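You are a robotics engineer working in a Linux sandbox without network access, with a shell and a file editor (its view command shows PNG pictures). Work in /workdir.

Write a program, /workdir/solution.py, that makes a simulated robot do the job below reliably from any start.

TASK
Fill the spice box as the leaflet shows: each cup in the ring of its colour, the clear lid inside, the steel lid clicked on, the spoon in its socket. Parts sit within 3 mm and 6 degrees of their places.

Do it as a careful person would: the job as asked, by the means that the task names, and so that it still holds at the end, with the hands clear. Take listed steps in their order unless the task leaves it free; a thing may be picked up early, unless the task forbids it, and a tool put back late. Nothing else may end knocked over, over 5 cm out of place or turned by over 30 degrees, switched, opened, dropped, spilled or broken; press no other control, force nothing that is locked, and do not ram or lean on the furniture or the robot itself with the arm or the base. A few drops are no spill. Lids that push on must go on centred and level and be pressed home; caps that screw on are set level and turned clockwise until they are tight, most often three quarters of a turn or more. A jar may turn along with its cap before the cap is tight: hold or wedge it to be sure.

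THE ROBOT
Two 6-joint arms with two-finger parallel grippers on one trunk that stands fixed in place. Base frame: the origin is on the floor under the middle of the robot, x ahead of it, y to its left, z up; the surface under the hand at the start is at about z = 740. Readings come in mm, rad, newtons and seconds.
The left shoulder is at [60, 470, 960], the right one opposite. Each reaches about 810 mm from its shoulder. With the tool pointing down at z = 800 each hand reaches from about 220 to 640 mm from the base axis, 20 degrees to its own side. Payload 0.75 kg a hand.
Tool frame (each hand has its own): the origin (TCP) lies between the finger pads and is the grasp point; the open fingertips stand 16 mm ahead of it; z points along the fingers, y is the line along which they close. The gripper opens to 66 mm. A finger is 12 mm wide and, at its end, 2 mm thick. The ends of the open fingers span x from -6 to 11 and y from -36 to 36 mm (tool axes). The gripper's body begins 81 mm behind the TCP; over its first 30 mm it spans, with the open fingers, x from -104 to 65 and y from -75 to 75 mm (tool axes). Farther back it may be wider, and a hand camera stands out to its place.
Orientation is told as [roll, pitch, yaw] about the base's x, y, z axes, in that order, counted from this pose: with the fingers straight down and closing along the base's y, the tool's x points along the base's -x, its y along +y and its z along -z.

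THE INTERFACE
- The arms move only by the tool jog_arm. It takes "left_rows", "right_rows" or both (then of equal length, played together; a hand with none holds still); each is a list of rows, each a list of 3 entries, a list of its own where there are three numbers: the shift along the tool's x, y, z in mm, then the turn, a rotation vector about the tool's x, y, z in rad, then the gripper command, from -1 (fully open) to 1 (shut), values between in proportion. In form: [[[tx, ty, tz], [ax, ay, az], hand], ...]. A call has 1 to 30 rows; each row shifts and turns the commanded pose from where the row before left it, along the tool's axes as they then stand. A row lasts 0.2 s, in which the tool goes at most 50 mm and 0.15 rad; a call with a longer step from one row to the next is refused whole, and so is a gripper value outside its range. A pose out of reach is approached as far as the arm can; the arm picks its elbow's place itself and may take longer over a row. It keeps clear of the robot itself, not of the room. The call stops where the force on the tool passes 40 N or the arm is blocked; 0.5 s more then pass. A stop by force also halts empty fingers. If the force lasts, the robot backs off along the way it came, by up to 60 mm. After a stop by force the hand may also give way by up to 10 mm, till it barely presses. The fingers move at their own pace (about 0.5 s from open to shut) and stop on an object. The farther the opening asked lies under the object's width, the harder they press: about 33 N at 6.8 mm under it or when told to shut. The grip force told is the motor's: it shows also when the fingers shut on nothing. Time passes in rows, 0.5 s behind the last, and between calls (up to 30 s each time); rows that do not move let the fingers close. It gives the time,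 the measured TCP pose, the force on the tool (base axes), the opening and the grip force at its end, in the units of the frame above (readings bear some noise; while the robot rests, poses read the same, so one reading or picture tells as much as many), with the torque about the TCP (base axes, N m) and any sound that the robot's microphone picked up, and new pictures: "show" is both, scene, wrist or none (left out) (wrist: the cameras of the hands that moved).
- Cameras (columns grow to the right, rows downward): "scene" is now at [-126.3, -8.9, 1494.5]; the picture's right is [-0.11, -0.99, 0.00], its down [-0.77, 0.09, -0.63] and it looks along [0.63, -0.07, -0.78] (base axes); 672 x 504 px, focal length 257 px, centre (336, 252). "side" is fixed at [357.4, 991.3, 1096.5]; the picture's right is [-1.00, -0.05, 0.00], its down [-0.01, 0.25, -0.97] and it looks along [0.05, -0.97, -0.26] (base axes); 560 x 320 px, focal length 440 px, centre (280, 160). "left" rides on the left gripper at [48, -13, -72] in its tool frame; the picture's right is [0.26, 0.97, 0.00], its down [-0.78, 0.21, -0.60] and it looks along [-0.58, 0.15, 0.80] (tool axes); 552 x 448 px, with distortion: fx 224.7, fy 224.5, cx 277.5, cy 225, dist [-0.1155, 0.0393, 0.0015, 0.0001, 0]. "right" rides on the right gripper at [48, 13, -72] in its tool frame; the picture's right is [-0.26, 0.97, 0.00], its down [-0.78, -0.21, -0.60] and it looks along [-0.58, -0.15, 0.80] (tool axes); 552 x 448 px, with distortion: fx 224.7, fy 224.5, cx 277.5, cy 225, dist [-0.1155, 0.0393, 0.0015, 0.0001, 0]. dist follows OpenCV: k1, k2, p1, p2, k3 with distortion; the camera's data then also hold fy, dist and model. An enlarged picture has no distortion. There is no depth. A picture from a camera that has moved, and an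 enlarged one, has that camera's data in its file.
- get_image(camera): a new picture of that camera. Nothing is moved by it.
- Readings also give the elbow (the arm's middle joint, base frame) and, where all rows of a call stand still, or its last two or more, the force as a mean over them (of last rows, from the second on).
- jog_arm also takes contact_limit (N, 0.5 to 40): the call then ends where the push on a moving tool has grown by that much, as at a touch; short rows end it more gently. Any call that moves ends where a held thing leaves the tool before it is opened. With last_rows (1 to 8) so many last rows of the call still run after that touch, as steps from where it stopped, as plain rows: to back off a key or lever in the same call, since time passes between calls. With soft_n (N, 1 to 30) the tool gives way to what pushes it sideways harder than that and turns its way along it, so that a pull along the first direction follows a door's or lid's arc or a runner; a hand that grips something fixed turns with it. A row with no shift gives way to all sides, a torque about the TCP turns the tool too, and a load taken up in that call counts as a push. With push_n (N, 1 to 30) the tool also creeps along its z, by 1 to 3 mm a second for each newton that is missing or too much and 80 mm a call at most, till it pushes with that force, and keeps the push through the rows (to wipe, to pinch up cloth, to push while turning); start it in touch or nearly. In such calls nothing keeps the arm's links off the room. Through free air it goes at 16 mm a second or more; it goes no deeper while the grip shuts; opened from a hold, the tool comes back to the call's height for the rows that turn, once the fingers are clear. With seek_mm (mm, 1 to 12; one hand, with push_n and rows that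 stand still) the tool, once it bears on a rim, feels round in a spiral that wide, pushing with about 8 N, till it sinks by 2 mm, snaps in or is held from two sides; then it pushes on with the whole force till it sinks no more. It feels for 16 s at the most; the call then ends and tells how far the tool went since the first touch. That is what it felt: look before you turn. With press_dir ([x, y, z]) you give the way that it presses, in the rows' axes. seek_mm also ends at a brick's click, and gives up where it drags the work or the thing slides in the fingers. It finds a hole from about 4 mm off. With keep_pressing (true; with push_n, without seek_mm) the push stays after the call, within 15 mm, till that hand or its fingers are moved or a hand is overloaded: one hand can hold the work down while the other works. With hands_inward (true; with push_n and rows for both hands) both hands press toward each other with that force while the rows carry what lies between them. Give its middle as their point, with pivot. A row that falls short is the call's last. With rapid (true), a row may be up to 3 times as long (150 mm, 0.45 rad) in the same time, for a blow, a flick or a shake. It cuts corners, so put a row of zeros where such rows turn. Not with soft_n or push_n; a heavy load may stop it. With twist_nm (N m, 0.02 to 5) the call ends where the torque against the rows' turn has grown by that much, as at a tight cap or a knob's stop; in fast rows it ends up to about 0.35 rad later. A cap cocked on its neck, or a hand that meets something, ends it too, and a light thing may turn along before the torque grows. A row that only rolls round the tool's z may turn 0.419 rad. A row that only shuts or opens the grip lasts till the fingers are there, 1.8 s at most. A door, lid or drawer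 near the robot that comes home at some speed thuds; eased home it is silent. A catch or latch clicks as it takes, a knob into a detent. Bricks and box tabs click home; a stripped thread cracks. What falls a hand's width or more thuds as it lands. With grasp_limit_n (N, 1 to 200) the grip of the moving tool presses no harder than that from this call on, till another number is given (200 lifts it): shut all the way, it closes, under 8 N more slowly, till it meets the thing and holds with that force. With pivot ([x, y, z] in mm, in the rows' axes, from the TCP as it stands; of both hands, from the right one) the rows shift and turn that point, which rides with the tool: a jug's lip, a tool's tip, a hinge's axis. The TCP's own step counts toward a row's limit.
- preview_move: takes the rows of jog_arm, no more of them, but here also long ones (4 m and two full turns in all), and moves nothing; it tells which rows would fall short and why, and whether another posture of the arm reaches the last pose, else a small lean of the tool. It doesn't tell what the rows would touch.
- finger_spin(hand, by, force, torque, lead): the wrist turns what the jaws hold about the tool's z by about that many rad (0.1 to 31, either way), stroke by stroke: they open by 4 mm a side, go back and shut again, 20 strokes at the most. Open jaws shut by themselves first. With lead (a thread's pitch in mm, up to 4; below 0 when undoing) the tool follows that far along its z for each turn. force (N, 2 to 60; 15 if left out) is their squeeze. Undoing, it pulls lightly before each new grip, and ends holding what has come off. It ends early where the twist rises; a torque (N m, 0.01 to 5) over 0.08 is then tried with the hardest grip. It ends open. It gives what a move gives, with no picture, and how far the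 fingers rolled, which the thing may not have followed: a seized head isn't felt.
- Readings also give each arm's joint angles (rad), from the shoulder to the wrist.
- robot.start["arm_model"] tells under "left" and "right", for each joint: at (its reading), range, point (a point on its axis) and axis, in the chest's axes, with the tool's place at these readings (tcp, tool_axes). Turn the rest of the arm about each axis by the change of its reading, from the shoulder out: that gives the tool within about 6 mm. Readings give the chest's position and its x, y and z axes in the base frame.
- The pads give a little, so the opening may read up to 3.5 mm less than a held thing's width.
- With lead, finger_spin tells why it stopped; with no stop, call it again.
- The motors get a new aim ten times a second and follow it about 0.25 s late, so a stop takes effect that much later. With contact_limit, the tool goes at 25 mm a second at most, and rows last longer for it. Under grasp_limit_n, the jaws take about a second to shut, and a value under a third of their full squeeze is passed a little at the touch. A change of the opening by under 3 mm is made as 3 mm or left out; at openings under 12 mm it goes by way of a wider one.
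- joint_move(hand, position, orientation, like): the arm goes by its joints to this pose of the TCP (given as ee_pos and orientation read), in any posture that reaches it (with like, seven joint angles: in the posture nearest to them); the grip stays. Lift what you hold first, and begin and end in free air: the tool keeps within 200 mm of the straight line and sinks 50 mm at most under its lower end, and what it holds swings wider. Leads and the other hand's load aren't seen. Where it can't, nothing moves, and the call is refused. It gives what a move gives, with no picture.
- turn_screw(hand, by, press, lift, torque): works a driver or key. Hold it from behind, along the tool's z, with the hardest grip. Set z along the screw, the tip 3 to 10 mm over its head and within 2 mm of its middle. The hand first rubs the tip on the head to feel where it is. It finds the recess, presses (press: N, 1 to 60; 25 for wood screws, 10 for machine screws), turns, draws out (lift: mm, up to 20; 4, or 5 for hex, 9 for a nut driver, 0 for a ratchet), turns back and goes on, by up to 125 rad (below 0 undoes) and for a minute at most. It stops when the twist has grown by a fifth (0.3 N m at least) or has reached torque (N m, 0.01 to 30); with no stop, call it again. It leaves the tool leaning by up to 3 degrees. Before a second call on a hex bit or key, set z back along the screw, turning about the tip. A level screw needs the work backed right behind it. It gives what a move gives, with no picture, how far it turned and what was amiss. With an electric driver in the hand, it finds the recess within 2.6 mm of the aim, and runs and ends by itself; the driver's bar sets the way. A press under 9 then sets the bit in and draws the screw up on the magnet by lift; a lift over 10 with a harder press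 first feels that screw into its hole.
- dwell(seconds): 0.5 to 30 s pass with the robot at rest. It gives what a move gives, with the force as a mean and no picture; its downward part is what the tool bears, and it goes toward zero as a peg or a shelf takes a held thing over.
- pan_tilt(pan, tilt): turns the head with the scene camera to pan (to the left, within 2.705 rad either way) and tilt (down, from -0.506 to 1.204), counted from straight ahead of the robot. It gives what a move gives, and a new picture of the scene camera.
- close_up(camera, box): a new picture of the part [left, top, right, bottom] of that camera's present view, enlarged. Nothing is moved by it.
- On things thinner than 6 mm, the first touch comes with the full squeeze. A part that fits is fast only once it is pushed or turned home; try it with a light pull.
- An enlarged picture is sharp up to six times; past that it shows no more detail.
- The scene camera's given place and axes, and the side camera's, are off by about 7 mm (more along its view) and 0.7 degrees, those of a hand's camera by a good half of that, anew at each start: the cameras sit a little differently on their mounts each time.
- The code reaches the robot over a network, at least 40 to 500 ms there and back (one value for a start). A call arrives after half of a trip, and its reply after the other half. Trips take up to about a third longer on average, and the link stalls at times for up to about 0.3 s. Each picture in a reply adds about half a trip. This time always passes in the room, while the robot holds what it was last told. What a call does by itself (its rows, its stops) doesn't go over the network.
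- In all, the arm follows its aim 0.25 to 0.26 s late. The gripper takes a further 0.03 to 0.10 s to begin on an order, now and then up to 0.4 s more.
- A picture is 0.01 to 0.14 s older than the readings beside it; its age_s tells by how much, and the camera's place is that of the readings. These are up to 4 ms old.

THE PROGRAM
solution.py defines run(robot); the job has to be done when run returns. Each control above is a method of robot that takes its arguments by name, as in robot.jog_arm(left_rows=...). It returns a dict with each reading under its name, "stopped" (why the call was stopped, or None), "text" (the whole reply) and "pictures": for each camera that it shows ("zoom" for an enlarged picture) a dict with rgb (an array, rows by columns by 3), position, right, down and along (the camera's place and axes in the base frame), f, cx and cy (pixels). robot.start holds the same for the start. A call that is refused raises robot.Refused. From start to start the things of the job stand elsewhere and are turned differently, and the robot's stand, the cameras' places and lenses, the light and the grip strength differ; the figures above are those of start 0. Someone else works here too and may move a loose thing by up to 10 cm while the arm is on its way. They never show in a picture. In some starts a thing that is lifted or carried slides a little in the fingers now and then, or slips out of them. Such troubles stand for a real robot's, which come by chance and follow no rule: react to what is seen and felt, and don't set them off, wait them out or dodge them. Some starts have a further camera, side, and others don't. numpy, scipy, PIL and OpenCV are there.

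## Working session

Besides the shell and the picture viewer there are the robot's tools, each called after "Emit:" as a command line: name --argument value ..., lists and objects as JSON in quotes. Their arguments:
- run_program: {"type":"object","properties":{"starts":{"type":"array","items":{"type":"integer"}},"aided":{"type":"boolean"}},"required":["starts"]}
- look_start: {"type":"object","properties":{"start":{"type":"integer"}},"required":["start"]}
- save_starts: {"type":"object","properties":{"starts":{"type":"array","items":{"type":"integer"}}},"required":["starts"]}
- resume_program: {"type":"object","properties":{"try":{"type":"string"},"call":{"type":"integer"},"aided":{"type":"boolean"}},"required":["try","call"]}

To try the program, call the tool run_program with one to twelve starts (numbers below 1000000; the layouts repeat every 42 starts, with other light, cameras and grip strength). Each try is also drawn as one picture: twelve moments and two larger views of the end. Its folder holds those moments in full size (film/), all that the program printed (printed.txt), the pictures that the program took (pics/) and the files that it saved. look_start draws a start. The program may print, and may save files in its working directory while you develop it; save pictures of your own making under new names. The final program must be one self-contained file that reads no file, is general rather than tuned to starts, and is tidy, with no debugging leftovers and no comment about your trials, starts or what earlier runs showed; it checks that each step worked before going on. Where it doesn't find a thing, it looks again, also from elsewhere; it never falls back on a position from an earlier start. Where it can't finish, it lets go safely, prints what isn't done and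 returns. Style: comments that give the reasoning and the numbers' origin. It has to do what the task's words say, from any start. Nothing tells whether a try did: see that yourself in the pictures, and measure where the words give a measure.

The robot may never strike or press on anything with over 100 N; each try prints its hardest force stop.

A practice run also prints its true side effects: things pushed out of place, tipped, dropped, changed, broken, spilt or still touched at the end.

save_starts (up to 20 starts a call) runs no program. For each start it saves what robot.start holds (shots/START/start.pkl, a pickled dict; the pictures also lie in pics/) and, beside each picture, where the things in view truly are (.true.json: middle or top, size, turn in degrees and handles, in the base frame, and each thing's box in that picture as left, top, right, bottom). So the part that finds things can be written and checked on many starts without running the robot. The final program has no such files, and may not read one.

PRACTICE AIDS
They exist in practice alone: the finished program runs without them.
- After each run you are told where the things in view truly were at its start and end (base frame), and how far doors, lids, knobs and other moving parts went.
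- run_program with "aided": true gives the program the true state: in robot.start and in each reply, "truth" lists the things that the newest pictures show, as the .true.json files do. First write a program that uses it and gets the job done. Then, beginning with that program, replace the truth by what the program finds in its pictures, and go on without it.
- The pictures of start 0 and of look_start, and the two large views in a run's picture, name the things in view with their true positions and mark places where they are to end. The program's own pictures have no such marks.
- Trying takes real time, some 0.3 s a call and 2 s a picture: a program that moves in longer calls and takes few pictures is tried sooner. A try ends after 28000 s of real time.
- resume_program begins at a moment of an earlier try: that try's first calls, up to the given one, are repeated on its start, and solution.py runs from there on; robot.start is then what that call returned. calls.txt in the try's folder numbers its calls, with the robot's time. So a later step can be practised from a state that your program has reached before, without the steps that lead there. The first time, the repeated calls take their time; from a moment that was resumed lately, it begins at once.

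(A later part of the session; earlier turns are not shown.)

```bash
cd /workdir/dev && cat src/50_survey.py src/60_arm.py
```

```text
# ------------------------------------------------------------------- looking over the table

Find = namedtuple("Find", "merit view seen place spread")


class Survey:
    """One camera's view of the table: known things are checked, missing ones searched for all over."""

    def __init__(self, world, wide):
        self.world, self.wide = world, wide
        # Enlarged three times, a picture from the head covers a whole board and a cup is 35 px wide.
        self.views = [wide] if wide.arm else [world.enlarged(wide, (450, y, TABLE + 20), 3) for y in (-308, 0, 308)]
        for view in self.views:
            bright = view.rgb.sum(2)
            table = np.median(view.rgb[bright > np.percentile(bright, 55)], 0)
            view.colour = np.log((cv2.GaussianBlur(view.rgb, (0, 0), 0.8) + 0.01) / table)

    def view_of(self, p):
        def off_centre(view):
            return abs(view.pixels(apply(inv(self.world.camera(view)), p))[0] - view.size[0] / 2)

        return min(self.views, key=off_centre)

    def confirm(self, thing):
        """Whether a thing is still about where it was; what is covered is taken to be."""
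        world, T = self.world, self.world.at(thing)
        view, slack = self.view_of(T[:3, 3]), thing.spread(4, 1, 0.01, 0.05, T)
        if thing in world.cups and self.tint(view, thing, T) < 0.25:
            return False
        if thing is world.spoon:
            view, slack = world.enlarged(self.wide, apply(T, thing.middle), 6), thing.play() if thing.parent else slack
        return world.observe(view, thing, slack, news_only=True) is not False

    def tint(self, view, thing, T, shifts=None):
        """How well the picture shows a thing's colours (0 to 1), at T or else at T plus each shift."""
        shape, camera = thing.shape, self.world.camera(view)
        shown = ~shape.hides(shape.spots, apply(inv(T), camera[:3, 3]))
        if shifts is None:
            shifts = np.zeros((1, 1, 3))
            shown &= self.world.in_sight(view, thing, T, shape.spots, camera)
        if shown.sum() < min(4, len(shown)):
            return np.full(len(shifts), 0.4)
        uv = view.pixels(apply(inv(camera), apply(T, shape.spots[shown]) + shifts))
        error = sample(view.colour, uv) - shape.colours[shown]
        # Shade changes the brightness by much more than the hue.
        shade = error.mean(2, keepdims=True)
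        return np.exp(-0.5 * ((shade[..., 0] / 0.3) ** 2 + ((error - shade) ** 2).sum(2) / 0.13 ** 2)).mean(1)

    def metal(self, view, thing, T, shifts):
        """How free of hue (0 to 1) the picture is on the side of a cup that faces the camera."""
        camera = self.world.camera(view)
        side = thing.middle + thing.radius * unit(apply(inv(T), camera[:3, 3]) * [1, 1, 0])
        colour = sample(view.colour, view.pixels(apply(inv(camera), apply(T, side) + shifts)))[:, 0]
        return np.exp(-0.5 * (colour.std(1) / 0.2) ** 2)

    def explain_away(self, view):
        """Blank the edges of the known things, so that they cannot pass for those of another."""
        world, camera, free = self.world, self.world.camera(view), np.ones(view.size[::-1], np.float32)
        for thing in world.others():
            C = inv(camera) @ world.at(thing)
            for u, v in view.pixels(apply(C, world.visible(view, thing, C, camera)[0])):
                cv2.circle(free, (round(u), round(v)), 3, 0, -1)
        view.unexplained = cv2.GaussianBlur(view.field * free[..., None], (0, 0), 1.3)

    def scan(self, thing, T, half=48, step=3, colours=None):
        """The best match of edges and colours within a square round T: its score and pose."""
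        view = self.view_of(T[:3, 3])
        C = inv(self.world.camera(view)) @ T
        eye = inv(C)[:3, 3]
        points, along = thing.shape.edges(eye, 4)
        keep = np.ones(len(points), bool)
        for shape, place in [(thing.shape, pose())] + self.world.riders(thing):
            keep &= ~shape.hides(apply(inv(place), points), apply(inv(place), eye))
        keep = np.flatnonzero(keep)[::1 + keep.sum() // 130]
        normal = view.linearised(C, points[keep], along[keep])[1]
        grid = np.arange(-half, half + 0.1, step)
        shifts = np.stack(np.meshgrid(grid, grid, [0]), -1).reshape(-1, 1, 3)
        uv = view.pixels(apply(C, points[keep]) + shifts @ T[:3, :3] @ C[:3, :3].T)
        match = (sample(view.unexplained, uv) * doubled(normal)).sum(2) * view.inside(uv)
        # Edges of each of three directions have to match, or a long straight edge would pass for much.
        group = (np.arctan2(normal[:, 0], normal[:, 1]) * 3 / np.pi).round() % 3
        means = [match[:, group == k].mean(1) for k in range(3) if (group == k).sum() > 4]
        score = np.sqrt(np.maximum(means, 0)).mean(0) ** 2
        if colours:
            score *= 0.15 + colours(view, thing, T, shifts)
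        return score.max(), shifted(T, shifts[score.argmax(), 0])

    def sweep(self, thing, turns, z, ys=(-600, 601), count=3, **how):
        """The best few matches over the table, for some orientations and a height of the thing's middle."""
        # The search ends at the leaflet, whose drawings would pass for the real parts.
        far = self.world.back_edge() + 65
        tiles = np.arange(far - 48, (self.world.table_edge or far - 480) - 40, -96)
        found = [self.scan(thing, pose((x, y, z) - R @ thing.middle, R), **how) for R in turns
                 for x in tiles for y in np.arange(*ys, 96)]
        best = []
        for _, T in sorted(found, key=lambda f: -f[0]):
            if len(best) < count and all(norm(apply(T - other, thing.middle)) > 25 for other in best):
                best.append(T)
        return best

    def standing(self, thing):
        """Likely poses of an upright thing. One that can be turned is placed first and turned second."""
        world, z = self.world, TABLE + 6 + thing.height / 2
        if thing in world.boards:
            ys = (-480, -100) if thing is world.boards[0] else (192, 500)
            return self.sweep(thing, [rot_z(a * DEG) for a in range(-15, 16, 3)], TABLE, ys, 1, step=4,
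                              colours=self.tint)
        turns = [rot_z(a * DEG) for a in (range(0, 60, 15) if thing is world.holder else [0])]
        rough = self.sweep(thing, turns, z, colours=None if thing in (world.box, world.holder) else self.tint)
        if not thing.turns:
            return rough
        yaws = np.arange(-42, 46, 6) if thing is world.block else np.arange(0, 360, 3)
        return [max((self.scan(thing, upright(T[:3, 3], a * DEG), 6, 2, self.tint) for a in yaws), key=lambda f: f[0])[1]
                for T in rough]

    def fallen(self, thing):
        """Likely poses of a thing that lies on its side or leans on something."""
        if thing not in self.world.cups:
            return []
        turns = [rot_z(a * DEG) @ rot_y(tilt * DEG) for tilt, step in ((30, 45), (60, 30), (90, 18))
                 for a in range(0, 360, step)]
        return self.sweep(thing, turns, TABLE + 27, count=5, colours=self.metal)

    def trial(self, thing, T, loose):
        """Fit a thing at about T, moved along the line of sight to where it would rest: a Find or None."""
        world, middle = self.world, apply(T, thing.middle)
        wide = self.view_of(middle)
        view = world.enlarged(self.wide, middle, 2 if self.wide.arm else 6) if loose and thing.radius < 30 else wide
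        camera = world.camera(view)
        z, doubt, tilt = world.rest(thing, middle)
        if loose:
            doubt, tilt = max(doubt, 4), 0.2
        z += abs(T[2, 2]) * thing.height / 2 + np.sin(tilt_of(T)) * thing.radius
        ray = middle - camera[:3, 3]
        T = shifted(T, ray * (z - middle[2]) / ray[2])
        # Until the head camera is calibrated, the table may seem some 10 mm too near or too far.
        error = np.sqrt(world.belief.cov.diagonal()[world.belief.rows["scene"]])
        along = np.r_[T[:3, :3].T @ ray / ray[2] * (doubt + error[2]), 0, 0, 0]
        prior = thing.spread(4, 0.5, tilt + error[3], 0.05, T) + np.outer(along, along)
        seen = world.match(view, thing, T, inv(camera) @ T, prior)
        if seen is None:
            return None
        # Real things have 0.3 to 0.7 of their edges to themselves, and a tint of 0.6 or more.
        own, tint = self.scan(thing, camera @ seen.pose, 0)[0], self.tint(wide, thing, camera @ seen.pose)[0]
        if seen.share < thing.sure + 0.1 or own < 0.18 or tint < 0.3:
            return None
        return Find(seen.share * own * (0.5 + tint), view, seen, T, thing.spread(30, doubt, tilt, 0.3, T))

    def hunt(self, things):
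        """Search for missing things, first for all of them upright and then in other poses."""
        world = self.world
        for loose, guesses in ((False, self.standing), (True, self.fallen)):
            for thing in [t for t in things if not t.known]:
                for view in self.views:
                    self.explain_away(view)
                finds = [find for find in (self.trial(thing, T, loose) for T in guesses(thing)) if find]
                if finds:
                    best = max(finds, key=lambda find: find.merit)
                    world.settle(thing, best.place, best.spread)
                    world.take_in(best.view, thing, best.seen)
                if thing is world.box and finds and world.table_edge is None:
                    world.table_edge = self.table_edge(world.at(thing)[1, 3])

    def table_edge(self, y):
        """The x of the table's front edge, where the bright top gives way to the dark below it."""
        view, xs = self.view_of((300, y, TABLE)), np.arange(130.0, 480)
        grid = np.stack(np.meshgrid(xs, y + np.arange(-100, 101, 10), [TABLE]), -1)[:, :, 0]
        uv = view.pixels(apply(inv(self.world.camera(view)), grid))
        lit = np.median(sample(view.colour, uv).mean(2) > -0.45, 0)
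        return xs[np.argmax(np.convolve(lit, np.ones(15), "valid") == 15)]

# -------------------------------------------------------------------------------------- arms

class Arm:
    """One arm, steered by where its hand truly is.

    A joint comes to rest off its command by its sag, plus or minus its friction according to the way
    it last moved. Both are added to the command beforehand, and learnt anew from each free move.
    """

    def __init__(self, world, side):
        self.world, self.robot, self.name, self.mount = world, world.robot, side, side + " camera"
        self.parent, self.known = None, True      # as for a Thing, since things ride on a hand
        self.held, self.grip = None, -1.0
        self.take(self.robot.start)
        self.aim = self.read
        self.told_mount = inv(self.read) @ View(self.robot.start["pictures"][side]).told
        world.belief.put(self.mount, self.told_mount, [3, 3, 4, 0.4 * DEG, 0.4 * DEG, 0.4 * DEG])
        self.forget_offsets()
        # Sag and friction a joint as measured with an empty hand, and how much they are to be trusted.
        self.lag = 1e-3 * np.array([[0, -18, -7, 0, -3, 0], [4.5, 13, 9, 2, 2, 6]]).T
        self.lag_cov = 1e-6 * np.array([np.diag([a * a, b * b])
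                                        for a, b in zip((3, 10, 7, 3, 5, 3), (2, 4, 4, 2, 2, 3))])

    def forget_offsets(self):
        self.world.belief.put(self.name, np.zeros(6), np.full(6, 1.6 * DEG))
        self.calibrated, self.misses = False, 0

    def take(self, reply):
        self.reply, self.read = reply, read_pose(reply, self.name)
        self.q, self.opening = joints(self.name, self.read), reply[self.name + "_width"]
        self.world.heard += "".join(line for line in reply["text"].splitlines() if line.startswith("heard"))

    @property
    def here(self):
        return self.world.at(self)

    def reading_for(self, T):
        """The joint readings at which the hand truly is at T."""
        return joints(self.name, T) - self.world.belief.value[self.name]

    def bearing(self, force, point):
        """How far past their place the joints have to be sent for a point on the hand to exert a force.

        A command that just lies deeper would also push sideways, the joints being unequally soft.
        """
        ends = [apply(forward(self.name, self.q + 1e-4 * d), point) for d in np.eye(6)]
        return (ends - apply(forward(self.name, self.q), point)) / 1e-4 @ force / 1000 / STIFFNESS

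    def jump(self, T):
        """Go by the joints to a pose as it is read; for free air only."""
        turned = Rotation.from_matrix(T[:3, :3] @ DOWN).as_euler("xyz")
        self.take(self.robot.joint_move(hand=self.name, position=T[:3, 3].tolist(), orientation=turned.tolist()))
        self.aim = T

    def send(self, poses):
        """Command a run of poses. Returns why the robot stopped on the way, or None."""
        rows = []
        for T in poses:
            d = between(self.aim, T)
            # A row may take 50 mm and 0.15 rad.
            n = int(max(norm(d[:3]) / 48, norm(d[3:]) / 0.145)) + 1
            for step in [nudged(self.aim, d * (k + 1) / n) for k in range(n)]:
                row, self.aim = between(self.aim, step), step
                rows.append([row[:3].tolist(), row[3:].tolist(), self.grip])
        for k in range(0, len(rows), 30):
            self.take(self.robot.jog_arm(**{self.name + "_rows": rows[k:k + 30]}))
            if self.reply["stopped"]:
                self.aim = self.read      # after a stop the robot goes on from where the hand is
                return self.reply["stopped"]
        return None

    def ask_opening(self, width):
        """The fingers go to this width along with the next move."""
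        self.grip = float(np.clip(1 - width / 33, -1, 1))

    def set_opening(self, width):
        self.ask_opening(width)
        self.send([self.aim])

    def path(self, start, goal, step):
        """Poses on the straight way. The hand turns about the vertical, so what it holds stays level."""
        D = goal[:3, :3] @ start[:3, :3].T
        q0, q1 = joints(self.name, start), joints(self.name, goal)
        # Of the two ways round, take the one on which the last joint does not run into its stop.
        twist = q1[0] - q0[0] - (q1[5] - q0[5])
        twist += wrap(yaw_of(D) - twist)
        rest = turn_of(start[:3, :3].T @ rot_z(-twist) @ goal[:3, :3])
        shift = goal[:3, 3] - start[:3, 3]
        n = int(max(norm(shift) / step, (abs(twist) + norm(rest)) / 0.11)) + 1
        poses = []
        for s in np.arange(1, n + 1) / n:
            T = pose(start[:3, 3] + s * shift, rot_z(s * twist) @ start[:3, :3] @ turn(s * rest))
            w = wrist_of(self.name, T)
            over = norm(w[:2]) - np.sqrt(max(STRETCH ** 2 - w[2] ** 2, 0))
            poses.append(shifted(T, -max(over, 0) * unit(w * [1, 1, 0])))
        return poses

    def go(self, *goals, step=28, extra=None):
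        """Move through some poses, `step` a row. Returns why the robot stopped on the way, or None.

        A move that ends in touch is given `extra`, joint angles to add for the force that it is to exert.
        """
        start = last = self.here
        poses, q, sense, travel = [], self.q, np.zeros(6), 0.0
        for goal in goals:
            for T in self.path(last, goal, step):
                change = self.reading_for(T) + (0 if extra is None else extra) - q
                q, travel = q + change, travel + norm(change)
                sense = np.clip(sense + change / 0.0006, -1, 1)
                poses.append(forward(self.name, q + self.lag[:, 0] + sense * self.lag[:, 1]))
            last = goal
        stopped = self.send(poses + poses[-1:])
        length = norm(between(start, last) / [300, 300, 300, 2, 2, 2])
        self.world.belief.loosen(self.name, np.full(6, DRIFT * np.sqrt(length)))
        if extra is None and not stopped:
            self.learn(joints(self.name, self.aim) - self.q, sense, travel)
        return stopped

    def learn(self, lag, sense, travel):
        for j, wander in enumerate((1, 4, 4, 1.5, 2, 1.5)):
            self.lag_cov[j] += np.diag([1, 0.3]) * (wander * 1e-3) ** 2 * (2 * travel + 0.02)
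            if abs(sense[j]) > 0.99:      # a joint that stood still tells nothing
                H = np.array([1, sense[j]])
                gain = self.lag_cov[j] @ H / (H @ self.lag_cov[j] @ H + 0.0008 ** 2)
                self.lag[j] += gain * (lag[j] - H @ self.lag[j])
                self.lag_cov[j] -= np.outer(gain, H @ self.lag_cov[j])

    def move(self, *goals, **how):
        """A move on which a stop means trouble."""
        stopped = self.go(*goals, **how)
        if stopped:
            raise Trouble(stopped.split(";")[0])

    def miss(self, goal, point=(0, 0, 0)):
        """How far a point that rides with the hand is from where it would be with the hand at `goal`."""
        return apply(self.here, point) - apply(goal, point)

    def arrive(self, goal, across=1.2, height=1.5, point=(0, 0, 0), tries=5, step=15):
        """Move, and correct until the point is within the tolerances; the joints stick and slip."""
        for _ in range(tries):
            miss = self.miss(goal, point)
            if norm(miss[:2]) < across and abs(miss[2]) < height and norm(between(self.here, goal)[3:]) < 0.025:
                break
            self.move(goal, step=step)
```

```bash
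cd /workdir/dev && cat src/70_plan.py
```

```text
# ---------------------------------------------------------------------------------- planning

# The fingers toe in, so they bear near their tips; this is the middle of that patch in the tool's axes.
PINCH = np.array([2.5, 0.0, 11.0])
YAWS = np.arange(0, 360, 15) * DEG
# Leaning the hand is what lets it reach past 590 mm; beyond some 45 degrees its body meets the table.
LEANS = np.array([0, 10, 18, 25, 31, 37, 44, -10, -20, -30, -37, -44]) * DEG


def pinching(point, yaw, lean, deeper=0.0):
    R = tool_axes(yaw, lean)
    return pose(point - R @ (PINCH - deeper * UP), R)


def above(T, height):
    """Back from a grasp: upward, but square to the line along which the fingers close."""
    return shifted(T, height * unit(UP - T[2, 1] * T[:3, 1]))


def hand_points(opening):
    """Points on the fingers, and on the rest of the hand: knuckles, rail, camera and bracket."""
    tips = [p for hand in (-1, 1) for z in (16, 10, 4, -4, -12, -22, -32) for p in finger_section(opening, z, hand)]
    out = opening / 2 + 28
    body = (brick((-25, 3, 31), (-out, -opening / 2, opening / 2, out), (-42,))
            + brick((-25, 0, 25), np.linspace(-75, 75, 9), (-81,))
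            + brick((45, 62), np.linspace(-32, 32, 5), (-62,)) + brick((72,), np.linspace(-32, 32, 5), (-80,))
            + brick((-106, -80, -55), np.linspace(-30, 30, 4), (-98,)))
    return np.array(tips), np.array(body)


# How a kind of thing is taken: poses of the hand in its axes, what the shut fingers read, how wide they
# open for it, how far above the grasp the hand has to be for the fingertips to clear it, how much
# room it needs below it on the way in case it slides in the fingers, and how far it can turn in them.
Handling = namedtuple("Handling", "grasps width opening clear droop twist", defaults=[0.0])
# Which hand takes a thing how, with the fingers how wide, and the poses at which it may leave it.
Plan = namedtuple("Plan", "price arm grasp opening goals")


def round_grasps(height):
    return [pinching(height * UP, yaw, lean) for yaw in YAWS for lean in LEANS]


# A cup is held 11 mm under its rim, so that the fingertips stay above the holder's plate. One that
# has fallen over has its -x side up, and can also be taken from there.
CUP_HOLD = Handling(round_grasps(32) + [pinching(26 * UP, flip, lean * DEG * np.cos(flip), 4)
                                        for flip in (0, np.pi) for lean in range(52, 125, 8)], 40.5, 56, 26, 14)
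# The holder is held by the web between its middle ring and an outer one, the tips well under the plate.
# Being held off its middle, it can droop by 20 degrees, which is 38 mm at its far edge.
HOLDER_HOLD = Handling([pinching(centre / 2 + 10.5 * UP, np.arctan2(centre[1], centre[0]) + flip, lean)
                        for centre in list(RINGS.values())[1:] for flip in (-np.pi / 2, np.pi / 2) for lean in LEANS],
                       12.6, 30, 22, 45, 0.04)
CLEAR_LID_HOLD = Handling(round_grasps(12.5), 18.9, 40, 22, 24)
STEEL_LID_HOLD = Handling(round_grasps(41), 24.9, 46, 22, 24)
# The spoon is held across the faces of its bowl, which fixes the way that the bowl looks.
SPOON_HOLD = Handling([pinching(70 * UP, flip, lean) for flip in (-np.pi / 2, np.pi / 2) for lean in LEANS],
                      4.5, 26, 26, 14, 0.008)
# Among the cups there is room for the fingers to open by 3.5 mm a side.
LOOSE = 7.0
SHOVE_OPENING = 50.0


class Planner:
    """Chooses hand, grasp and way by reach, joint limits and clearance."""

    def __init__(self, world):
        self.world = world
        self.hold = {cup: CUP_HOLD for cup in world.cups}
        self.hold.update({world.holder: HOLDER_HOLD, world.clear_lid: CLEAR_LID_HOLD,
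                          world.steel_lid: STEEL_LID_HOLD, world.spoon: SPOON_HOLD})

    def solids(self, things, poses=None):
        """Upright tubes (x, y, radius, top, bore) that cover some things; only the box has a bore."""
        rows = [np.zeros(5)]
        for thing, T in zip(things, poses or map(self.world.at, things)):
            lean = np.sin(tilt_of(T))
            for x, y, r, height in thing.solids:
                middle = apply(T, (x, y, height / 2))
                top = middle[2] + abs(T[2, 2]) * height / 2 + r * lean
                rows.append([middle[0], middle[1], r + lean * min(height / 2, 9), top, BOX_IN if r == BOX_OUT else -r])
        return np.array(rows)

    def clearance(self, points, solids):
        x, y, r, top, bore = solids.T
        away = np.hypot(points[:, :1] - x, points[:, 1:2] - y)
        beside, over = np.maximum(away - r, bore - away), points[:, 2:] - top
        return np.where((beside > 0) & (over > 0), np.hypot(beside, over), np.maximum(beside, over)).min()

    def reach_cost(self, arm, T):
        """The price of working at T and 45 mm above it; infinite if the arm cannot."""
        stretch = max(norm(wrist_of(arm.name, shifted(T, z * UP))) for z in (0, 45))
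        if stretch > STRETCH - 2:
            return np.inf
        q = arm.reading_for(T)
        # Limits from the arm model, less a margin; the wrist must not be straight either.
        if q[1] > 1.18 or q[2] > 2.85 or abs(q[3]) > 1.4 or not 0.4 < q[4] < 2.1 or abs(q[5]) > 2.85:
            return np.inf
        return (max(stretch - 520, 0) / 30) ** 2 + (q[5] / 2) ** 2 + (np.arccos(-T[2, 2]) / (18 * DEG)) ** 2

    def judge(self, arm, thing, opening, skip=()):
        """A function that prices the hand's pose T with the thing at a given place."""
        tips, body = hand_points(opening)
        solids, prices = self.solids(self.world.others(thing, *skip)), {}
        leaflet = self.world.back_edge() + 55

        def price(T, place):
            key = np.round(T * 20).astype(int).tobytes()
            if key not in prices:
                prices[key] = self.reach_cost(arm, T)
                if prices[key] < np.inf:
                    fine, coarse = apply(T, tips), apply(T, body)
                    own = self.solids([thing], [place])
                    room = min(self.clearance(fine, solids), self.clearance(coarse, np.r_[solids, own]) - 5,
                               coarse[:, 2].min() - TABLE - 18, fine[:, 2].min() - TABLE + 3,
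                               leaflet - max(fine[:, 0].max(), coarse[:, 0].max()))
                    prices[key] += 25 / room if room > 1 else np.inf
            return prices[key]

        return price

    def placing(self, arm, thing, grasps, goals):
        """For each grasp, the price and the pose of the goal that suits it best."""
        price = self.judge(arm, thing, self.hold[thing].width + LOOSE)
        # A cup that is let go on the edge of its foot has to rock upright by itself, which costs extra.
        extra = [4.0 * (0.2 < tilt_of(goal) < 1) for goal in goals]
        return [min(((price(goal @ G, goal) + more, goal) for goal, more in zip(goals, extra)), key=lambda o: o[0])
                for G in grasps]

    def carry(self, thing, start, goals, arm=None):
        """The best Plan for bringing a thing from `start` to one of the goals, or None.

        With an arm given, that hand is over the thing already and should not swing round for a small gain.
        """
        hold = self.hold[thing]
        for opening in (hold.opening, hold.width + LOOSE):
            plans = []
            for hand in [arm] if arm else self.world.arms.values():
                price = self.judge(hand, thing, opening)
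                taking = [(cost, G) for G in hold.grasps if (cost := price(start @ G, start)) < np.inf]
                for (cost, G), (more, _) in zip(taking, self.placing(hand, thing, [G for _, G in taking], goals)):
                    swing = 1.5 * norm(between(hand.here, start @ G)[3:]) if arm else 0
                    if more < np.inf:
                        plans.append(Plan(cost + more + swing, hand, G, opening, goals))
            if plans:
                return min(plans, key=lambda plan: plan.price)
        return None

    def free_spots(self, thing, keep_clear=()):
        """Level places for a thing, 40 mm apart; first those that have room round them and are near it."""
        world, r = self.world, thing.radius
        solids = self.solids(world.others(thing))
        solids[:, 3:] = [9999, -999]
        right, left = (world.at(board)[1, 3] for board in world.boards)
        spots = []
        for x in np.arange(world.table_edge + r + 30, world.back_edge() - r, 15):
            for y in np.arange(right - BOARD_HALF[1], left + BOARD_HALF[1], 15):
                p = np.array([x, y, TABLE])
                depth = world.inside_boards(p)
                room = min([self.clearance(p[None], solids)] + [norm(p[:2] - c[:2]) - far for c, far in keep_clear]) - r
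                if room > 12 and (depth > max(thing.base, min(r, 40)) + 8 or depth < -r - 12):
                    p[2] += BOARD_TOP * (depth > 0)
                    spots.append((400 / min(room, 60) + norm(p - world.at(thing)[:3, 3]) / 60, p))
        apart = []
        for _, p in sorted(spots, key=lambda spot: spot[0]):
            if all(norm(p - other) > 40 for other in apart):
                apart.append(p)
        return apart

    def standing(self, thing, p):
        """The poses in which a thing may be let go so as to stand at p, in groups that come to the same."""
        if thing.turns:
            return [[upright(p, yaw)] for yaw in YAWS[::2]]
        poses = [upright(p, yaw) for yaw in YAWS]
        if thing in self.world.cups and tilt_of(self.world.at(thing)) > 30 * DEG:
            # A cup tips over only past 40 degrees, so from 20 it rocks upright. That spares the hand some lean.
            edge = np.array([CUP_FOOT, 0, 0])
            poses += [T @ pose(edge, rot_y(20 * DEG)) @ pose(-edge) for T in poses]
        return [poses]

    def lying(self, thing, p):
        return [[pose(p + thing.radius * UP, rot_z(yaw) @ rot_y(np.pi / 2)) @ pose(-thing.middle)] for yaw in YAWS[::2]]

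    def by_way_of(self, thing, goals, keep_clear=()):
        """A Plan to set a thing down at a free spot from which it can go on to its goals, or None.

        A fallen cup that cannot be stood up from where it is gets laid down in a better direction first.
        """
        start, spots = self.world.at(thing), self.free_spots(thing, keep_clear)[:30]
        for ways in [self.standing] + [self.lying] * (thing in self.world.cups):
            best = None
            for rank, p in enumerate(spots):
                if best and rank > best.price / 3:
                    break
                for there in ways(thing, p):
                    first = self.carry(thing, start, there)
                    onward = goals if ways == self.standing else self.standing(thing, p)[0]
                    second = first and self.carry(thing, there[0], onward)
                    if second and (best is None or first.price + second.price + rank < best.price):
                        best = first._replace(price=first.price + second.price + rank)
            if best:
                return best
        return None

    def way(self, arm, goal):
        """Poses up, across and down to a goal, no higher than it takes to clear all that stands there."""
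        start, points = arm.here, np.vstack(hand_points(arm.opening))
        if norm((goal - start)[:2, 3]) < 15 and norm(between(start, goal)[3:]) < 0.15:
            return [goal]
        if arm.held:
            outline = [around(z * UP, arm.held.radius, 16) for z in (0, arm.held.solids[0][3])]
            points = np.vstack([points, apply(self.world.belief.value[arm.held.name], np.vstack(outline))])
        solids = self.solids(self.world.others(arm.held))
        room = self.hold[arm.held].droop if arm.held else 14
        for z in max(start[2, 3], goal[2, 3]) + np.arange(0, 200, 10):
            a, b = (shifted(T, (z - T[2, 3]) * UP) for T in (start, goal))
            swept = np.vstack([apply(T, points) for T in arm.path(a, b, 15)])
            # A cup or the box may have been moved into the way unseen, so stay above those everywhere.
            if swept[:, 2].min() > TABLE + BOX_TOP + room - 3 and self.clearance(swept, solids) > room - 3:
                break
        return [a, b, goal]

    # Sliding the box.

    def beyond_reach(self, p):
        """How much too far out a place is for the box.

        Within these distances of the shoulders a lean of 25 degrees takes the right hand to the farthest
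        ring and the left hand to the middle.
        """
        return max(norm((p - SHOULDER["right"])[:2]) - 605, norm((p - SHOULDER["left"])[:2]) - 640, 0)

    def workplace(self):
        """The nearest place for the box that both arms reach, on the bare table between the boards."""
        world, here = self.world, self.world.at(self.world.box)
        outline = np.r_[around((0, 0, 0), BOX_OUT + 8, 24), around(SOCKET_Y * here[:3, 1], 18, 8)]
        places = [np.array([x, y, TABLE]) for x in world.table_edge + BOX_OUT + np.arange(10, 250, 5)
                  for y in np.arange(-100, 150, 4)]
        places = [p for p in places if world.inside_boards(p + outline).max() < 0]
        return min(places, key=lambda p: 10 * self.beyond_reach(p) + norm(p - here[:3, 3]), default=here[:3, 3])

    def shove(self, target, only=None):
        """How to slide the box to a target: the arm, and the poses at which its fingers begin and end.

        Two open fingers side by side keep the round box between them. They draw it by the inside of its
        wall, as deep as what is in it allows, or push it by the outside.
        """
        world, box, here = self.world, self.world.box, self.world.at(self.world.box)
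        shift = (target - here[:3, 3]) * [1, 1, 0]
        way, tips = unit(shift), hand_points(SHOVE_OPENING)[0]
        load = [thing for thing in world.others() if box in world.chain(thing)]
        solids, options = self.solids(load), []
        for arm in [only] if only else world.arms.values():
            price = self.judge(arm, box, SHOVE_OPENING, skip=load)
            for back, depth in ((0, 30), (0, 20), (0, 12), (0, 3), (150, 25)):
                for flip in (0, np.pi):
                    for lean in LEANS:
                        T = pinching(here[:3, 3] - back * way + (BOX_TOP - depth) * UP,
                                     np.arctan2(way[1], way[0]) + flip, lean)
                        free = next(s for s in range(300) if self.clearance(apply(T, tips) + s * way, solids) < 0 or s > 250)
                        first, last = shifted(T, (free - 14) * way), shifted(T, free * way + shift)
                        if 20 < free < 150:
                            cost = price(first, here) + self.reach_cost(arm, last) + 60 / depth + 2 * (not arm.calibrated)
                            options.append((cost, arm, first, last))
        cost, *best = min(options, key=lambda o: o[0], default=[np.inf])
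        if cost == np.inf:
            raise Trouble("no hand can get at the box to slide it")
        return best
```

```bash
cd /workdir/dev && cat src/80_job.py
```

```text
# ----------------------------------------------------------------------------------- the job

# A part's place: the thing that takes it and the pose there; the height above that at which the part
# meets what guides it, and the one at which it is level with the highest thing round it; and how far
# short of its place the hand may seem to stop if the part has not come down on an edge.
Seat = namedtuple("Seat", "parent pose mouth rim short")
# Where to try next if a part comes down on an edge. The parts have 0.6 to 1.9 mm of play all round.
HOPS = [np.zeros(3), *around((0, 0, 0), 1.8), *around((0, 0, 0), 3.4) @ rot_z(30 * DEG)]
# The middle half of a hand's picture, where the fingers and what they hold are.
CLOSE = (138, 70, 414, 294)
TOUCH = np.zeros(6)


class Job:
    def __init__(self, robot):
        self.robot = robot
        self.world = world = World(robot)
        world.arms = {side: Arm(world, side) for side in ("right", "left")}
        self.plan = Planner(world)
        # In the leaflet's order.
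        self.seats = {world.holder: Seat(world.box, pose(BOX_FLOOR * UP), 44, 52, 2.5)}
        self.seats.update((cup, Seat(world.holder, pose(RINGS[cup.name]), HOLDER_TOP, 52, 2.5)) for cup in world.cups)
        self.seats[world.clear_lid] = Seat(world.box, pose((BOX_FLOOR + CUP_TOP) * UP), 9, 9, 2.5)
        self.seats[world.steel_lid] = Seat(world.box, pose(48 * UP), 9, 9, 2.5)
        self.seats[world.spoon] = Seat(world.box, pose((0, SOCKET_Y, 10)), 31, 50, 12)
        self.head = self.box_home = self.just_seated = None
        self.slides = Counter()

    # Looking.

    def park(self, arm):
        """Out to the side and up, where the hand hides nothing from the head."""
        out = 1 if arm.name == "left" else -1
        goal = pose((330, 520 * out, 980), tool_axes(0.2 * out))
        if self.head is None:
            arm.jump(goal)
        elif norm((arm.here - goal)[:3, 3]) > 60:
            arm.move(*self.plan.way(arm, goal), step=40)

    def overview(self):
        """Check with the head that the loose things are where they were, and search for the others."""
        world = self.world
        for arm in world.arms.values():
            self.park(arm)
        if self.head is None:
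            self.head = View(self.robot.pan_tilt(pan=0.0, tilt=0.9)["pictures"]["scene"])
        survey = Survey(world, self.head)
        for thing in world.others():
            if thing.parent is None and not survey.confirm(thing):
                world.lose(thing)
        if self.just_seated:
            self.review(survey, self.just_seated)
        untouched = world.spoon.name not in world.belief.value
        survey.hunt([thing for thing in world.things if thing is not world.spoon])
        if untouched and world.block.known:
            world.settle(world.spoon, pose(), world.spoon.play(0.4), world.block)
        if self.box_home is None and world.box.known:
            self.box_home = world.at(world.box)[:3, 3].copy()

    def review(self, survey, thing):
        """A part that was felt to go home counts as seated unless the head finds it somewhere else."""
        world, parent, self.just_seated = self.world, thing.parent, None
        there, place = world.belief.value[thing.name], world.at(thing)
        if parent.known and not (survey.confirm(thing) and norm((world.at(thing) - place)[:3, 3]) < 5):
            world.lose(thing)
            survey.hunt([thing])
            note("review", thing.name, thing.known, (world.at(thing) - place)[:3, 3])
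            if not thing.known or norm((world.at(thing) - place)[:3, 3]) < 8:
                world.settle(thing, there, thing.play(), parent)

    def look(self, arm, thing, slack, close=False):
        """Look at a thing with a hand's camera; Trouble if it is not about where it should be."""
        view = self.world.picture(arm, CLOSE if close else None)
        if not self.world.observe(view, thing, slack):
            arm.misses += 1
            raise Trouble(f"the {arm.name} hand does not see the {thing.name} where it should be")
        return view

    def zoom_on(self, thing):
        return self.world.enlarged(self.head, apply(self.world.at(thing), thing.middle), 6)

    def calibrate(self, arm):
        """Learn an arm's errors by looking at the large things on its side from three postures."""
        if arm.misses > 2:
            arm.forget_offsets()
        if arm.calibrated:
            return
        world, found = self.world, 0
        board, out = world.boards[arm.name == "left"], 1 if arm.name == "left" else -1
        if not board.known:
            raise Trouble(f"the {board.name} is nowhere to be seen")
        arm.set_opening(66)
        world.find_fingers(arm)
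        marks = [t for t in world.others() if t in (world.steel_lid, world.box, world.holder, board, world.clear_lid)]
        for x, y, z, yaw, lean in ((-50, -30, 950, -0.3, 0), (0, -130, 930, -0.9, 0.35), (-40, 0, 910, 0.6, -0.2)):
            goal = pose(world.at(board)[:3, 3] * [1, 1, 0] + (x, out * y, z), tool_axes(out * yaw, lean))
            arm.move(*self.plan.way(arm, goal))
            view = world.picture(arm)
            # The nearest thing with clear edges comes first, while the errors are still large.
            marks.sort(key=lambda t: norm((world.at(t) - goal)[:2, 3]) + 200 * (t in (board, world.clear_lid)))
            found += sum(bool(world.observe(view, thing)) for thing in marks)
        if found < 4:
            arm.forget_offsets()
            raise Trouble(f"the {arm.name} hand does not recognise the things under it")
        arm.calibrated = True

    # Taking and putting.

    def pick(self, thing, plan):
        """Take a thing, looking at it from two heights on the way down. Returns the arm that has it."""
        world, hold, arm = self.world, self.plan.hold[thing], plan.arm
        self.calibrate(arm)
        arm.ask_opening(hold.opening)
        arm.move(*self.plan.way(arm, above(world.at(thing) @ plan.grasp, hold.clear + 30)))
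        if thing.parent:
            slack = thing.play(1.5)
            world.observe(world.picture(arm), thing.parent, thing.parent.spread(6, 0.5, 0.005, 0.08))
        else:
            _, doubt, tilt = world.rest(thing, world.at(thing)[:3, 3])
            slack = thing.spread(6, doubt, max(tilt, 0.005), 0.08, world.at(thing))
        self.look(arm, thing, slack)
        plan = self.plan.carry(thing, world.at(thing), plan.goals, arm)
        if plan is None:
            raise Trouble(f"seen from near by, the {thing.name} cannot be taken as planned")
        arm.move(*self.plan.way(arm, above(world.at(thing) @ plan.grasp, hold.clear)))
        self.look(arm, thing, slack, close=thing.radius < 30)
        goal = world.at(thing) @ plan.grasp
        arm.ask_opening(plan.opening)
        arm.arrive(above(goal, hold.clear), 2, 6)
        arm.arrive(goal, 1.5, 2)
        if norm(arm.miss(goal)) > 5:
            raise Trouble(f"the fingers do not get down to the {thing.name}")
        # 6.8 mm under a thing's width gives the full squeeze.
        arm.set_opening(hold.width - 9)
        if abs(arm.opening - hold.width) > 3:
            raise Trouble(f"the fingers shut to {arm.opening:.0f} mm on the {thing.name}")
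        # Shutting squares the thing up with the pads and centres it between them.
        grip = shifted(inv(plan.grasp), -between(goal, arm.here)[:3] * [1, 0, 1])
        world.settle(thing, grip, thing.spread(1.5, 1.5, 0.03, hold.twist, pivot=apply(plan.grasp, PINCH)), arm)
        arm.held = thing
        arm.move(shifted(arm.here, 30 * UP), step=12)
        self.check_grip(arm)
        arm.misses = 0
        return arm

    def holds(self, arm):
        return arm.held is not None and arm.opening > self.plan.hold[arm.held].width - 3.5

    def check_grip(self, arm):
        """See how the thing sits in the fingers now, for it may have slid."""
        world, thing = self.world, arm.held
        if not self.holds(arm):
            raise Trouble(f"the {thing.name} has slipped out of the fingers")
        pinch, twist = apply(inv(self.grip_of(arm)), PINCH), self.plan.hold[thing].twist
        world.belief.loosen(thing.name, thing.spread(0.3, 0.3, 0.004, 0.1 * twist, pivot=pinch))
        slack = thing.spread(3, 4, 0.1, twist, pivot=pinch)
        # The hand looks along the spoon, so how that has swung or slid is for the head to see.
        if thing is world.spoon and world.observe(self.zoom_on(thing), thing, slack):
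            world.observe(world.picture(arm, CLOSE), thing)
        else:
            self.look(arm, thing, slack, close=thing.radius < 30)

    def grip_of(self, arm):
        return self.world.belief.value[arm.held.name]

    def best_goal(self, arm, goals):
        price, place = self.plan.placing(arm, arm.held, [inv(self.grip_of(arm))], goals)[0]
        if price == np.inf:
            raise Trouble(f"as the {arm.held.name} sits in the fingers, it cannot be put down there")
        return place

    def release(self, arm, place, spread, parent=None):
        """Open a little, so as to touch nothing near by, and go straight up."""
        thing, hold = arm.held, self.plan.hold[arm.held]
        arm.set_opening(hold.width + LOOSE)
        arm.held = None
        self.world.settle(thing, place, spread, parent)
        arm.move(shifted(arm.here, (hold.clear + 20) * UP), step=12)

    def set_down(self, arm, goals):
        """Leave what the hand holds at a free spot."""
        thing, place = arm.held, self.best_goal(arm, goals)
        arm.move(*self.plan.way(arm, shifted(place @ inv(self.grip_of(arm)), 25 * UP)))
        with contextlib.suppress(Trouble):      # it has to be put down even if it cannot be made out
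            self.check_grip(arm)
        if not self.holds(arm):
            raise Trouble(f"the {thing.name} has slipped out of the fingers")
        hand = place @ inv(self.grip_of(arm))
        arm.arrive(shifted(hand, 6 * UP), 3, 3)
        arm.move(shifted(hand, -2 * UP), step=4, extra=TOUCH)
        self.release(arm, goals[0] if tilt_of(place) < 1 and not thing.turns else place, thing.spread(3, 0.5, 0.002, 0.05))

    def goals(self, thing):
        """The poses at which a part counts as in its place; a round one may be turned any way."""
        seat = self.seats[thing]
        base = self.world.at(seat.parent) if self.world.box in self.world.chain(seat.parent) else self.goals(seat.parent)[0]
        return [base @ seat.pose @ upright((0, 0, 0), yaw) for yaw in ([0] if thing.turns else YAWS)]

    def check_seat(self, arm, parent):
        """Look at what is to take the held part; where the part hides it from the hand, the head looks."""
        world, slack = self.world, parent.spread(4, 0.3, 0.003, 0.04)
        seen = world.observe(world.picture(arm), parent, slack)
        if not seen:
            seen = world.observe(self.zoom_on(world.box), world.box, slack, True)
        if seen is False:
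            raise Trouble(f"the {parent.name} is not where it was")

    def insert(self, arm):
        """Bring the held part into its place, steering by pictures of both."""
        world, thing = self.world, arm.held
        seat = self.seats[thing]
        over = seat.rim + self.plan.hold[thing].droop
        there = inv(world.at(seat.parent)) @ self.best_goal(arm, self.goals(thing))

        def hand(height, aside=0):
            return shifted(world.at(seat.parent) @ there @ inv(self.grip_of(arm)), height * UP + aside)

        for hops in (HOPS[:1], HOPS[:7], HOPS):
            arm.move(*self.plan.way(arm, hand(over)))
            self.check_grip(arm)
            self.check_seat(arm, seat.parent)
            foot = self.grip_of(arm)[:3, 3]
            arm.arrive(hand(over - 5), 2, 4, foot)
            for aside in hops:
                world.heard = ""
                arm.arrive(hand(seat.mouth + 4, aside), 0.8, 2.5, foot)
                note("mouth", aside, arm.miss(hand(seat.mouth, aside), foot))
                # Aiming 3 mm too low makes sure of the touch; the soft joints then press with some 3 N.
                arm.move(hand(-3, aside), step=5, extra=TOUCH)
                note("down", arm.miss(hand(0), foot), arm.reply[arm.name + "_ft_force"])
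                if self.press(arm, foot) if thing is world.steel_lid else arm.miss(hand(0), foot)[2] < seat.short:
                    self.release(arm, there, thing.play(), seat.parent)
                    return self.check_seated(arm, thing)
        raise Trouble(f"the {thing.name} does not go down into its place")

    def press(self, arm, foot):
        """Press the steel lid straight down, harder and harder, and tell whether it was heard to snap on."""
        home = shifted(arm.here, -2 * UP)
        for newtons in range(8, 51, 6):      # the robot itself stops at 40 N
            if "snap" in self.world.heard or arm.go(home, extra=arm.bearing(-newtons * UP, foot)):
                break
            note("press", newtons, arm.miss(home, foot), arm.reply[arm.name + "_ft_force"])
        arm.go(arm.here, extra=TOUCH)
        return "snap" in self.world.heard

    def check_seated(self, arm, thing):
        """Look at a part that has been let go; if it is seen to sit wrong, it counts as loose again."""
        world, seat = self.world, self.seats[thing]
        if thing is world.steel_lid:      # it has snapped on, and must not be pulled at any more
            return
        self.just_seated = thing
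        # Straight from above, the rim of a cup cannot be told from its spice; that is left to the head.
        if thing is world.spoon:
            world.observe(self.zoom_on(thing), thing)
            seen = world.observe(world.picture(arm, CLOSE), thing, thing.play(0.3) + thing.spread(0, 0, 0, 0.2))
        else:
            seen = thing not in world.cups and world.observe(world.picture(arm), thing, thing.spread(3, 4, 0.05, 0.1))
        if seen:
            there = world.belief.value[thing.name]
            off = between(seat.pose @ upright((0, 0, 0), 0 if thing.turns else yaw_of(there)), there)
            note("seated", thing.name, off[:3], off[3:] / DEG)
            if norm(off[:3]) > 3 or abs(off[5]) > 4.5 * DEG or norm(off[3:5]) > 5 * DEG and thing is not world.spoon:
                world.settle(thing, world.at(thing), thing.spread(1, 1, 0.01, 0.02))
                self.just_seated = None
                raise Trouble(f"the {thing.name} does not sit in its place")

    # Moving the box.

    def slide_box(self, target):
        world, box = self.world, self.world.box
        arm, first, _ = self.plan.shove(target)
        self.calibrate(arm)
        arm.ask_opening(SHOVE_OPENING)
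        arm.move(*self.plan.way(arm, shifted(first, 70 * UP)))
        self.look(arm, box, box.spread(6, 0.5, 0.003, 0.05))
        _, first, last = self.plan.shove(target, arm)
        arm.move(*self.plan.way(arm, shifted(first, 45 * UP)))
        arm.arrive(shifted(first, 40 * UP), 3, 6)
        arm.arrive(first, 3, 2)
        if norm(arm.miss(first)) > 7:
            raise Trouble("the fingers do not get down beside the wall of the box")
        # The waist gives 8 mm to a newton, so what the hand falls short by is added as it goes.
        shift, extra = (last - first)[:3, 3], np.zeros(6)
        for s in [*np.linspace(0, 1, int(norm(shift) / 30) + 2)[1:], 1]:
            goal = shifted(first, s * shift)
            stopped = arm.go(goal, step=8, extra=extra)
            note("slid", arm.miss(goal), arm.reply[arm.name + "_ft_force"], extra * STIFFNESS)
            extra += 0.8 * (arm.reading_for(goal) - arm.q)
            if stopped or norm(arm.reply[arm.name + "_ft_force"]) > 25:
                break
        moved = unit(shift) * max(unit(shift) @ (arm.here - first)[:3, 3] - 14, 0)
        world.settle(box, shifted(world.at(box), moved), box.spread(6, 0.5, 0.002, 0.12))
        back = shifted(arm.here, -12 * unit(shift))
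        arm.move(back, shifted(back, 70 * UP), step=12)
        self.look(arm, box, box.spread(15, 0.5, 0.002, 0.2))

    def draw_box_near(self, target):
        """Slide the box to where both arms reach into it, after moving aside what stands in its way."""
        world, here = self.world, self.world.at(self.world.box)
        shift = target - here[:3, 3]
        lane = [(apply(here, (x, y, 0)) + s * shift, r + 5) for s in np.linspace(0, 1, 12) for x, y, r, _ in world.box.solids]
        for thing in self.seats:
            if thing.known and thing.parent is None:
                if min(norm(world.at(thing)[:2, 3] - p[:2]) - r for p, r in lane) < thing.radius:
                    goals = [shifted(goal, shift) for goal in self.goals(thing)]
                    return self.move_aside(thing, goals, [(p, r + 25) for p, r in lane])
        self.slide_box(target)

    # The steps.

    def move_aside(self, thing, goals, keep_clear=()):
        plan = self.plan.by_way_of(thing, goals, keep_clear)
        if plan is None:
            raise Trouble(f"no hand can bring the {thing.name} nearer to its place")
        self.set_down(self.pick(thing, plan), plan.goals)

    def advance(self, thing):
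        """One action toward seating a part."""
        world = self.world
        for needed in (world.box, thing):
            if not needed.known:
                raise Trouble(f"the {needed.name} is nowhere to be seen")
        if isinstance(thing.parent, Arm):
            return self.insert(thing.parent)
        too_far, target = self.plan.beyond_reach(world.at(world.box)[:3, 3]), self.plan.workplace()
        astray = world.at(world.box)[:3, 3] - self.box_home
        if thing is world.spoon:
            # The closed box goes back to where it stood before the spoon is put in, which sliding would turn.
            if norm(astray) > 40 and self.slides[thing] < 3:
                self.slides[thing] += 1
                return self.slide_box(self.box_home + 25 * unit(astray))
        elif too_far > self.plan.beyond_reach(target) + 15 and self.slides[thing] < 6:
            self.slides[thing] += 1
            return self.draw_box_near(target)
        plan = self.plan.carry(thing, world.at(thing), self.goals(thing))
        if plan is None:
            return self.move_aside(thing, self.goals(thing))
        note("plan", thing.name, plan.price, plan.arm.name, np.arccos(-plan.grasp[2, 2]) / DEG)
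        if thing.radius > 80:
            # A wide part hides the box, so the hand looks at that first, from where it is going to be.
            arm = plan.arm
            self.calibrate(arm)
            place = self.plan.placing(arm, thing, [plan.grasp], plan.goals)[0][1]
            arm.ask_opening(66)
            arm.move(*self.plan.way(arm, shifted(place @ plan.grasp, 75 * UP)))
            self.look(arm, world.box, world.box.spread(4, 0.3, 0.003, 0.05))
            plan = plan._replace(goals=self.goals(thing))
        self.insert(self.pick(thing, plan))

    def recover(self):
        """After trouble: lift the hands clear, and put down what they still hold so as to take it afresh."""
        world = self.world
        for arm in world.arms.values():
            if arm.held and not self.holds(arm):
                world.lose(arm.held)
                arm.held = None
            if arm.held is None and arm.reply[arm.name + "_gripper_force"] > 5:
                arm.set_opening(arm.opening + LOOSE)
            if arm.here[2, 3] < TABLE + 120:
                arm.go(shifted(arm.here, (TABLE + 130 - arm.here[2, 3]) * UP), step=12)
            if arm.held and arm.held is not world.spoon:
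                for p in self.plan.free_spots(arm.held):
                    goals = sum(self.plan.standing(arm.held, p), [])
                    if self.plan.placing(arm, arm.held, [inv(self.grip_of(arm))], goals)[0][0] < np.inf:
                        self.set_down(arm, goals)
                        break

    def unseated(self):
        return [thing for thing, seat in self.seats.items() if thing.parent is not seat.parent]

    def do(self):
        troubles = 0
        for _ in range(60):
            try:
                self.overview()
                todo = self.unseated()
                if not todo:
                    return
                self.advance(todo[0])
            except (Trouble, self.robot.Refused) as why:
                print(f"Trouble: {why}.")
                troubles += 1
                with contextlib.suppress(Trouble, self.robot.Refused):
                    self.recover()
                if troubles > 7:
                    break


def run(robot):
    Job(robot).do()
```

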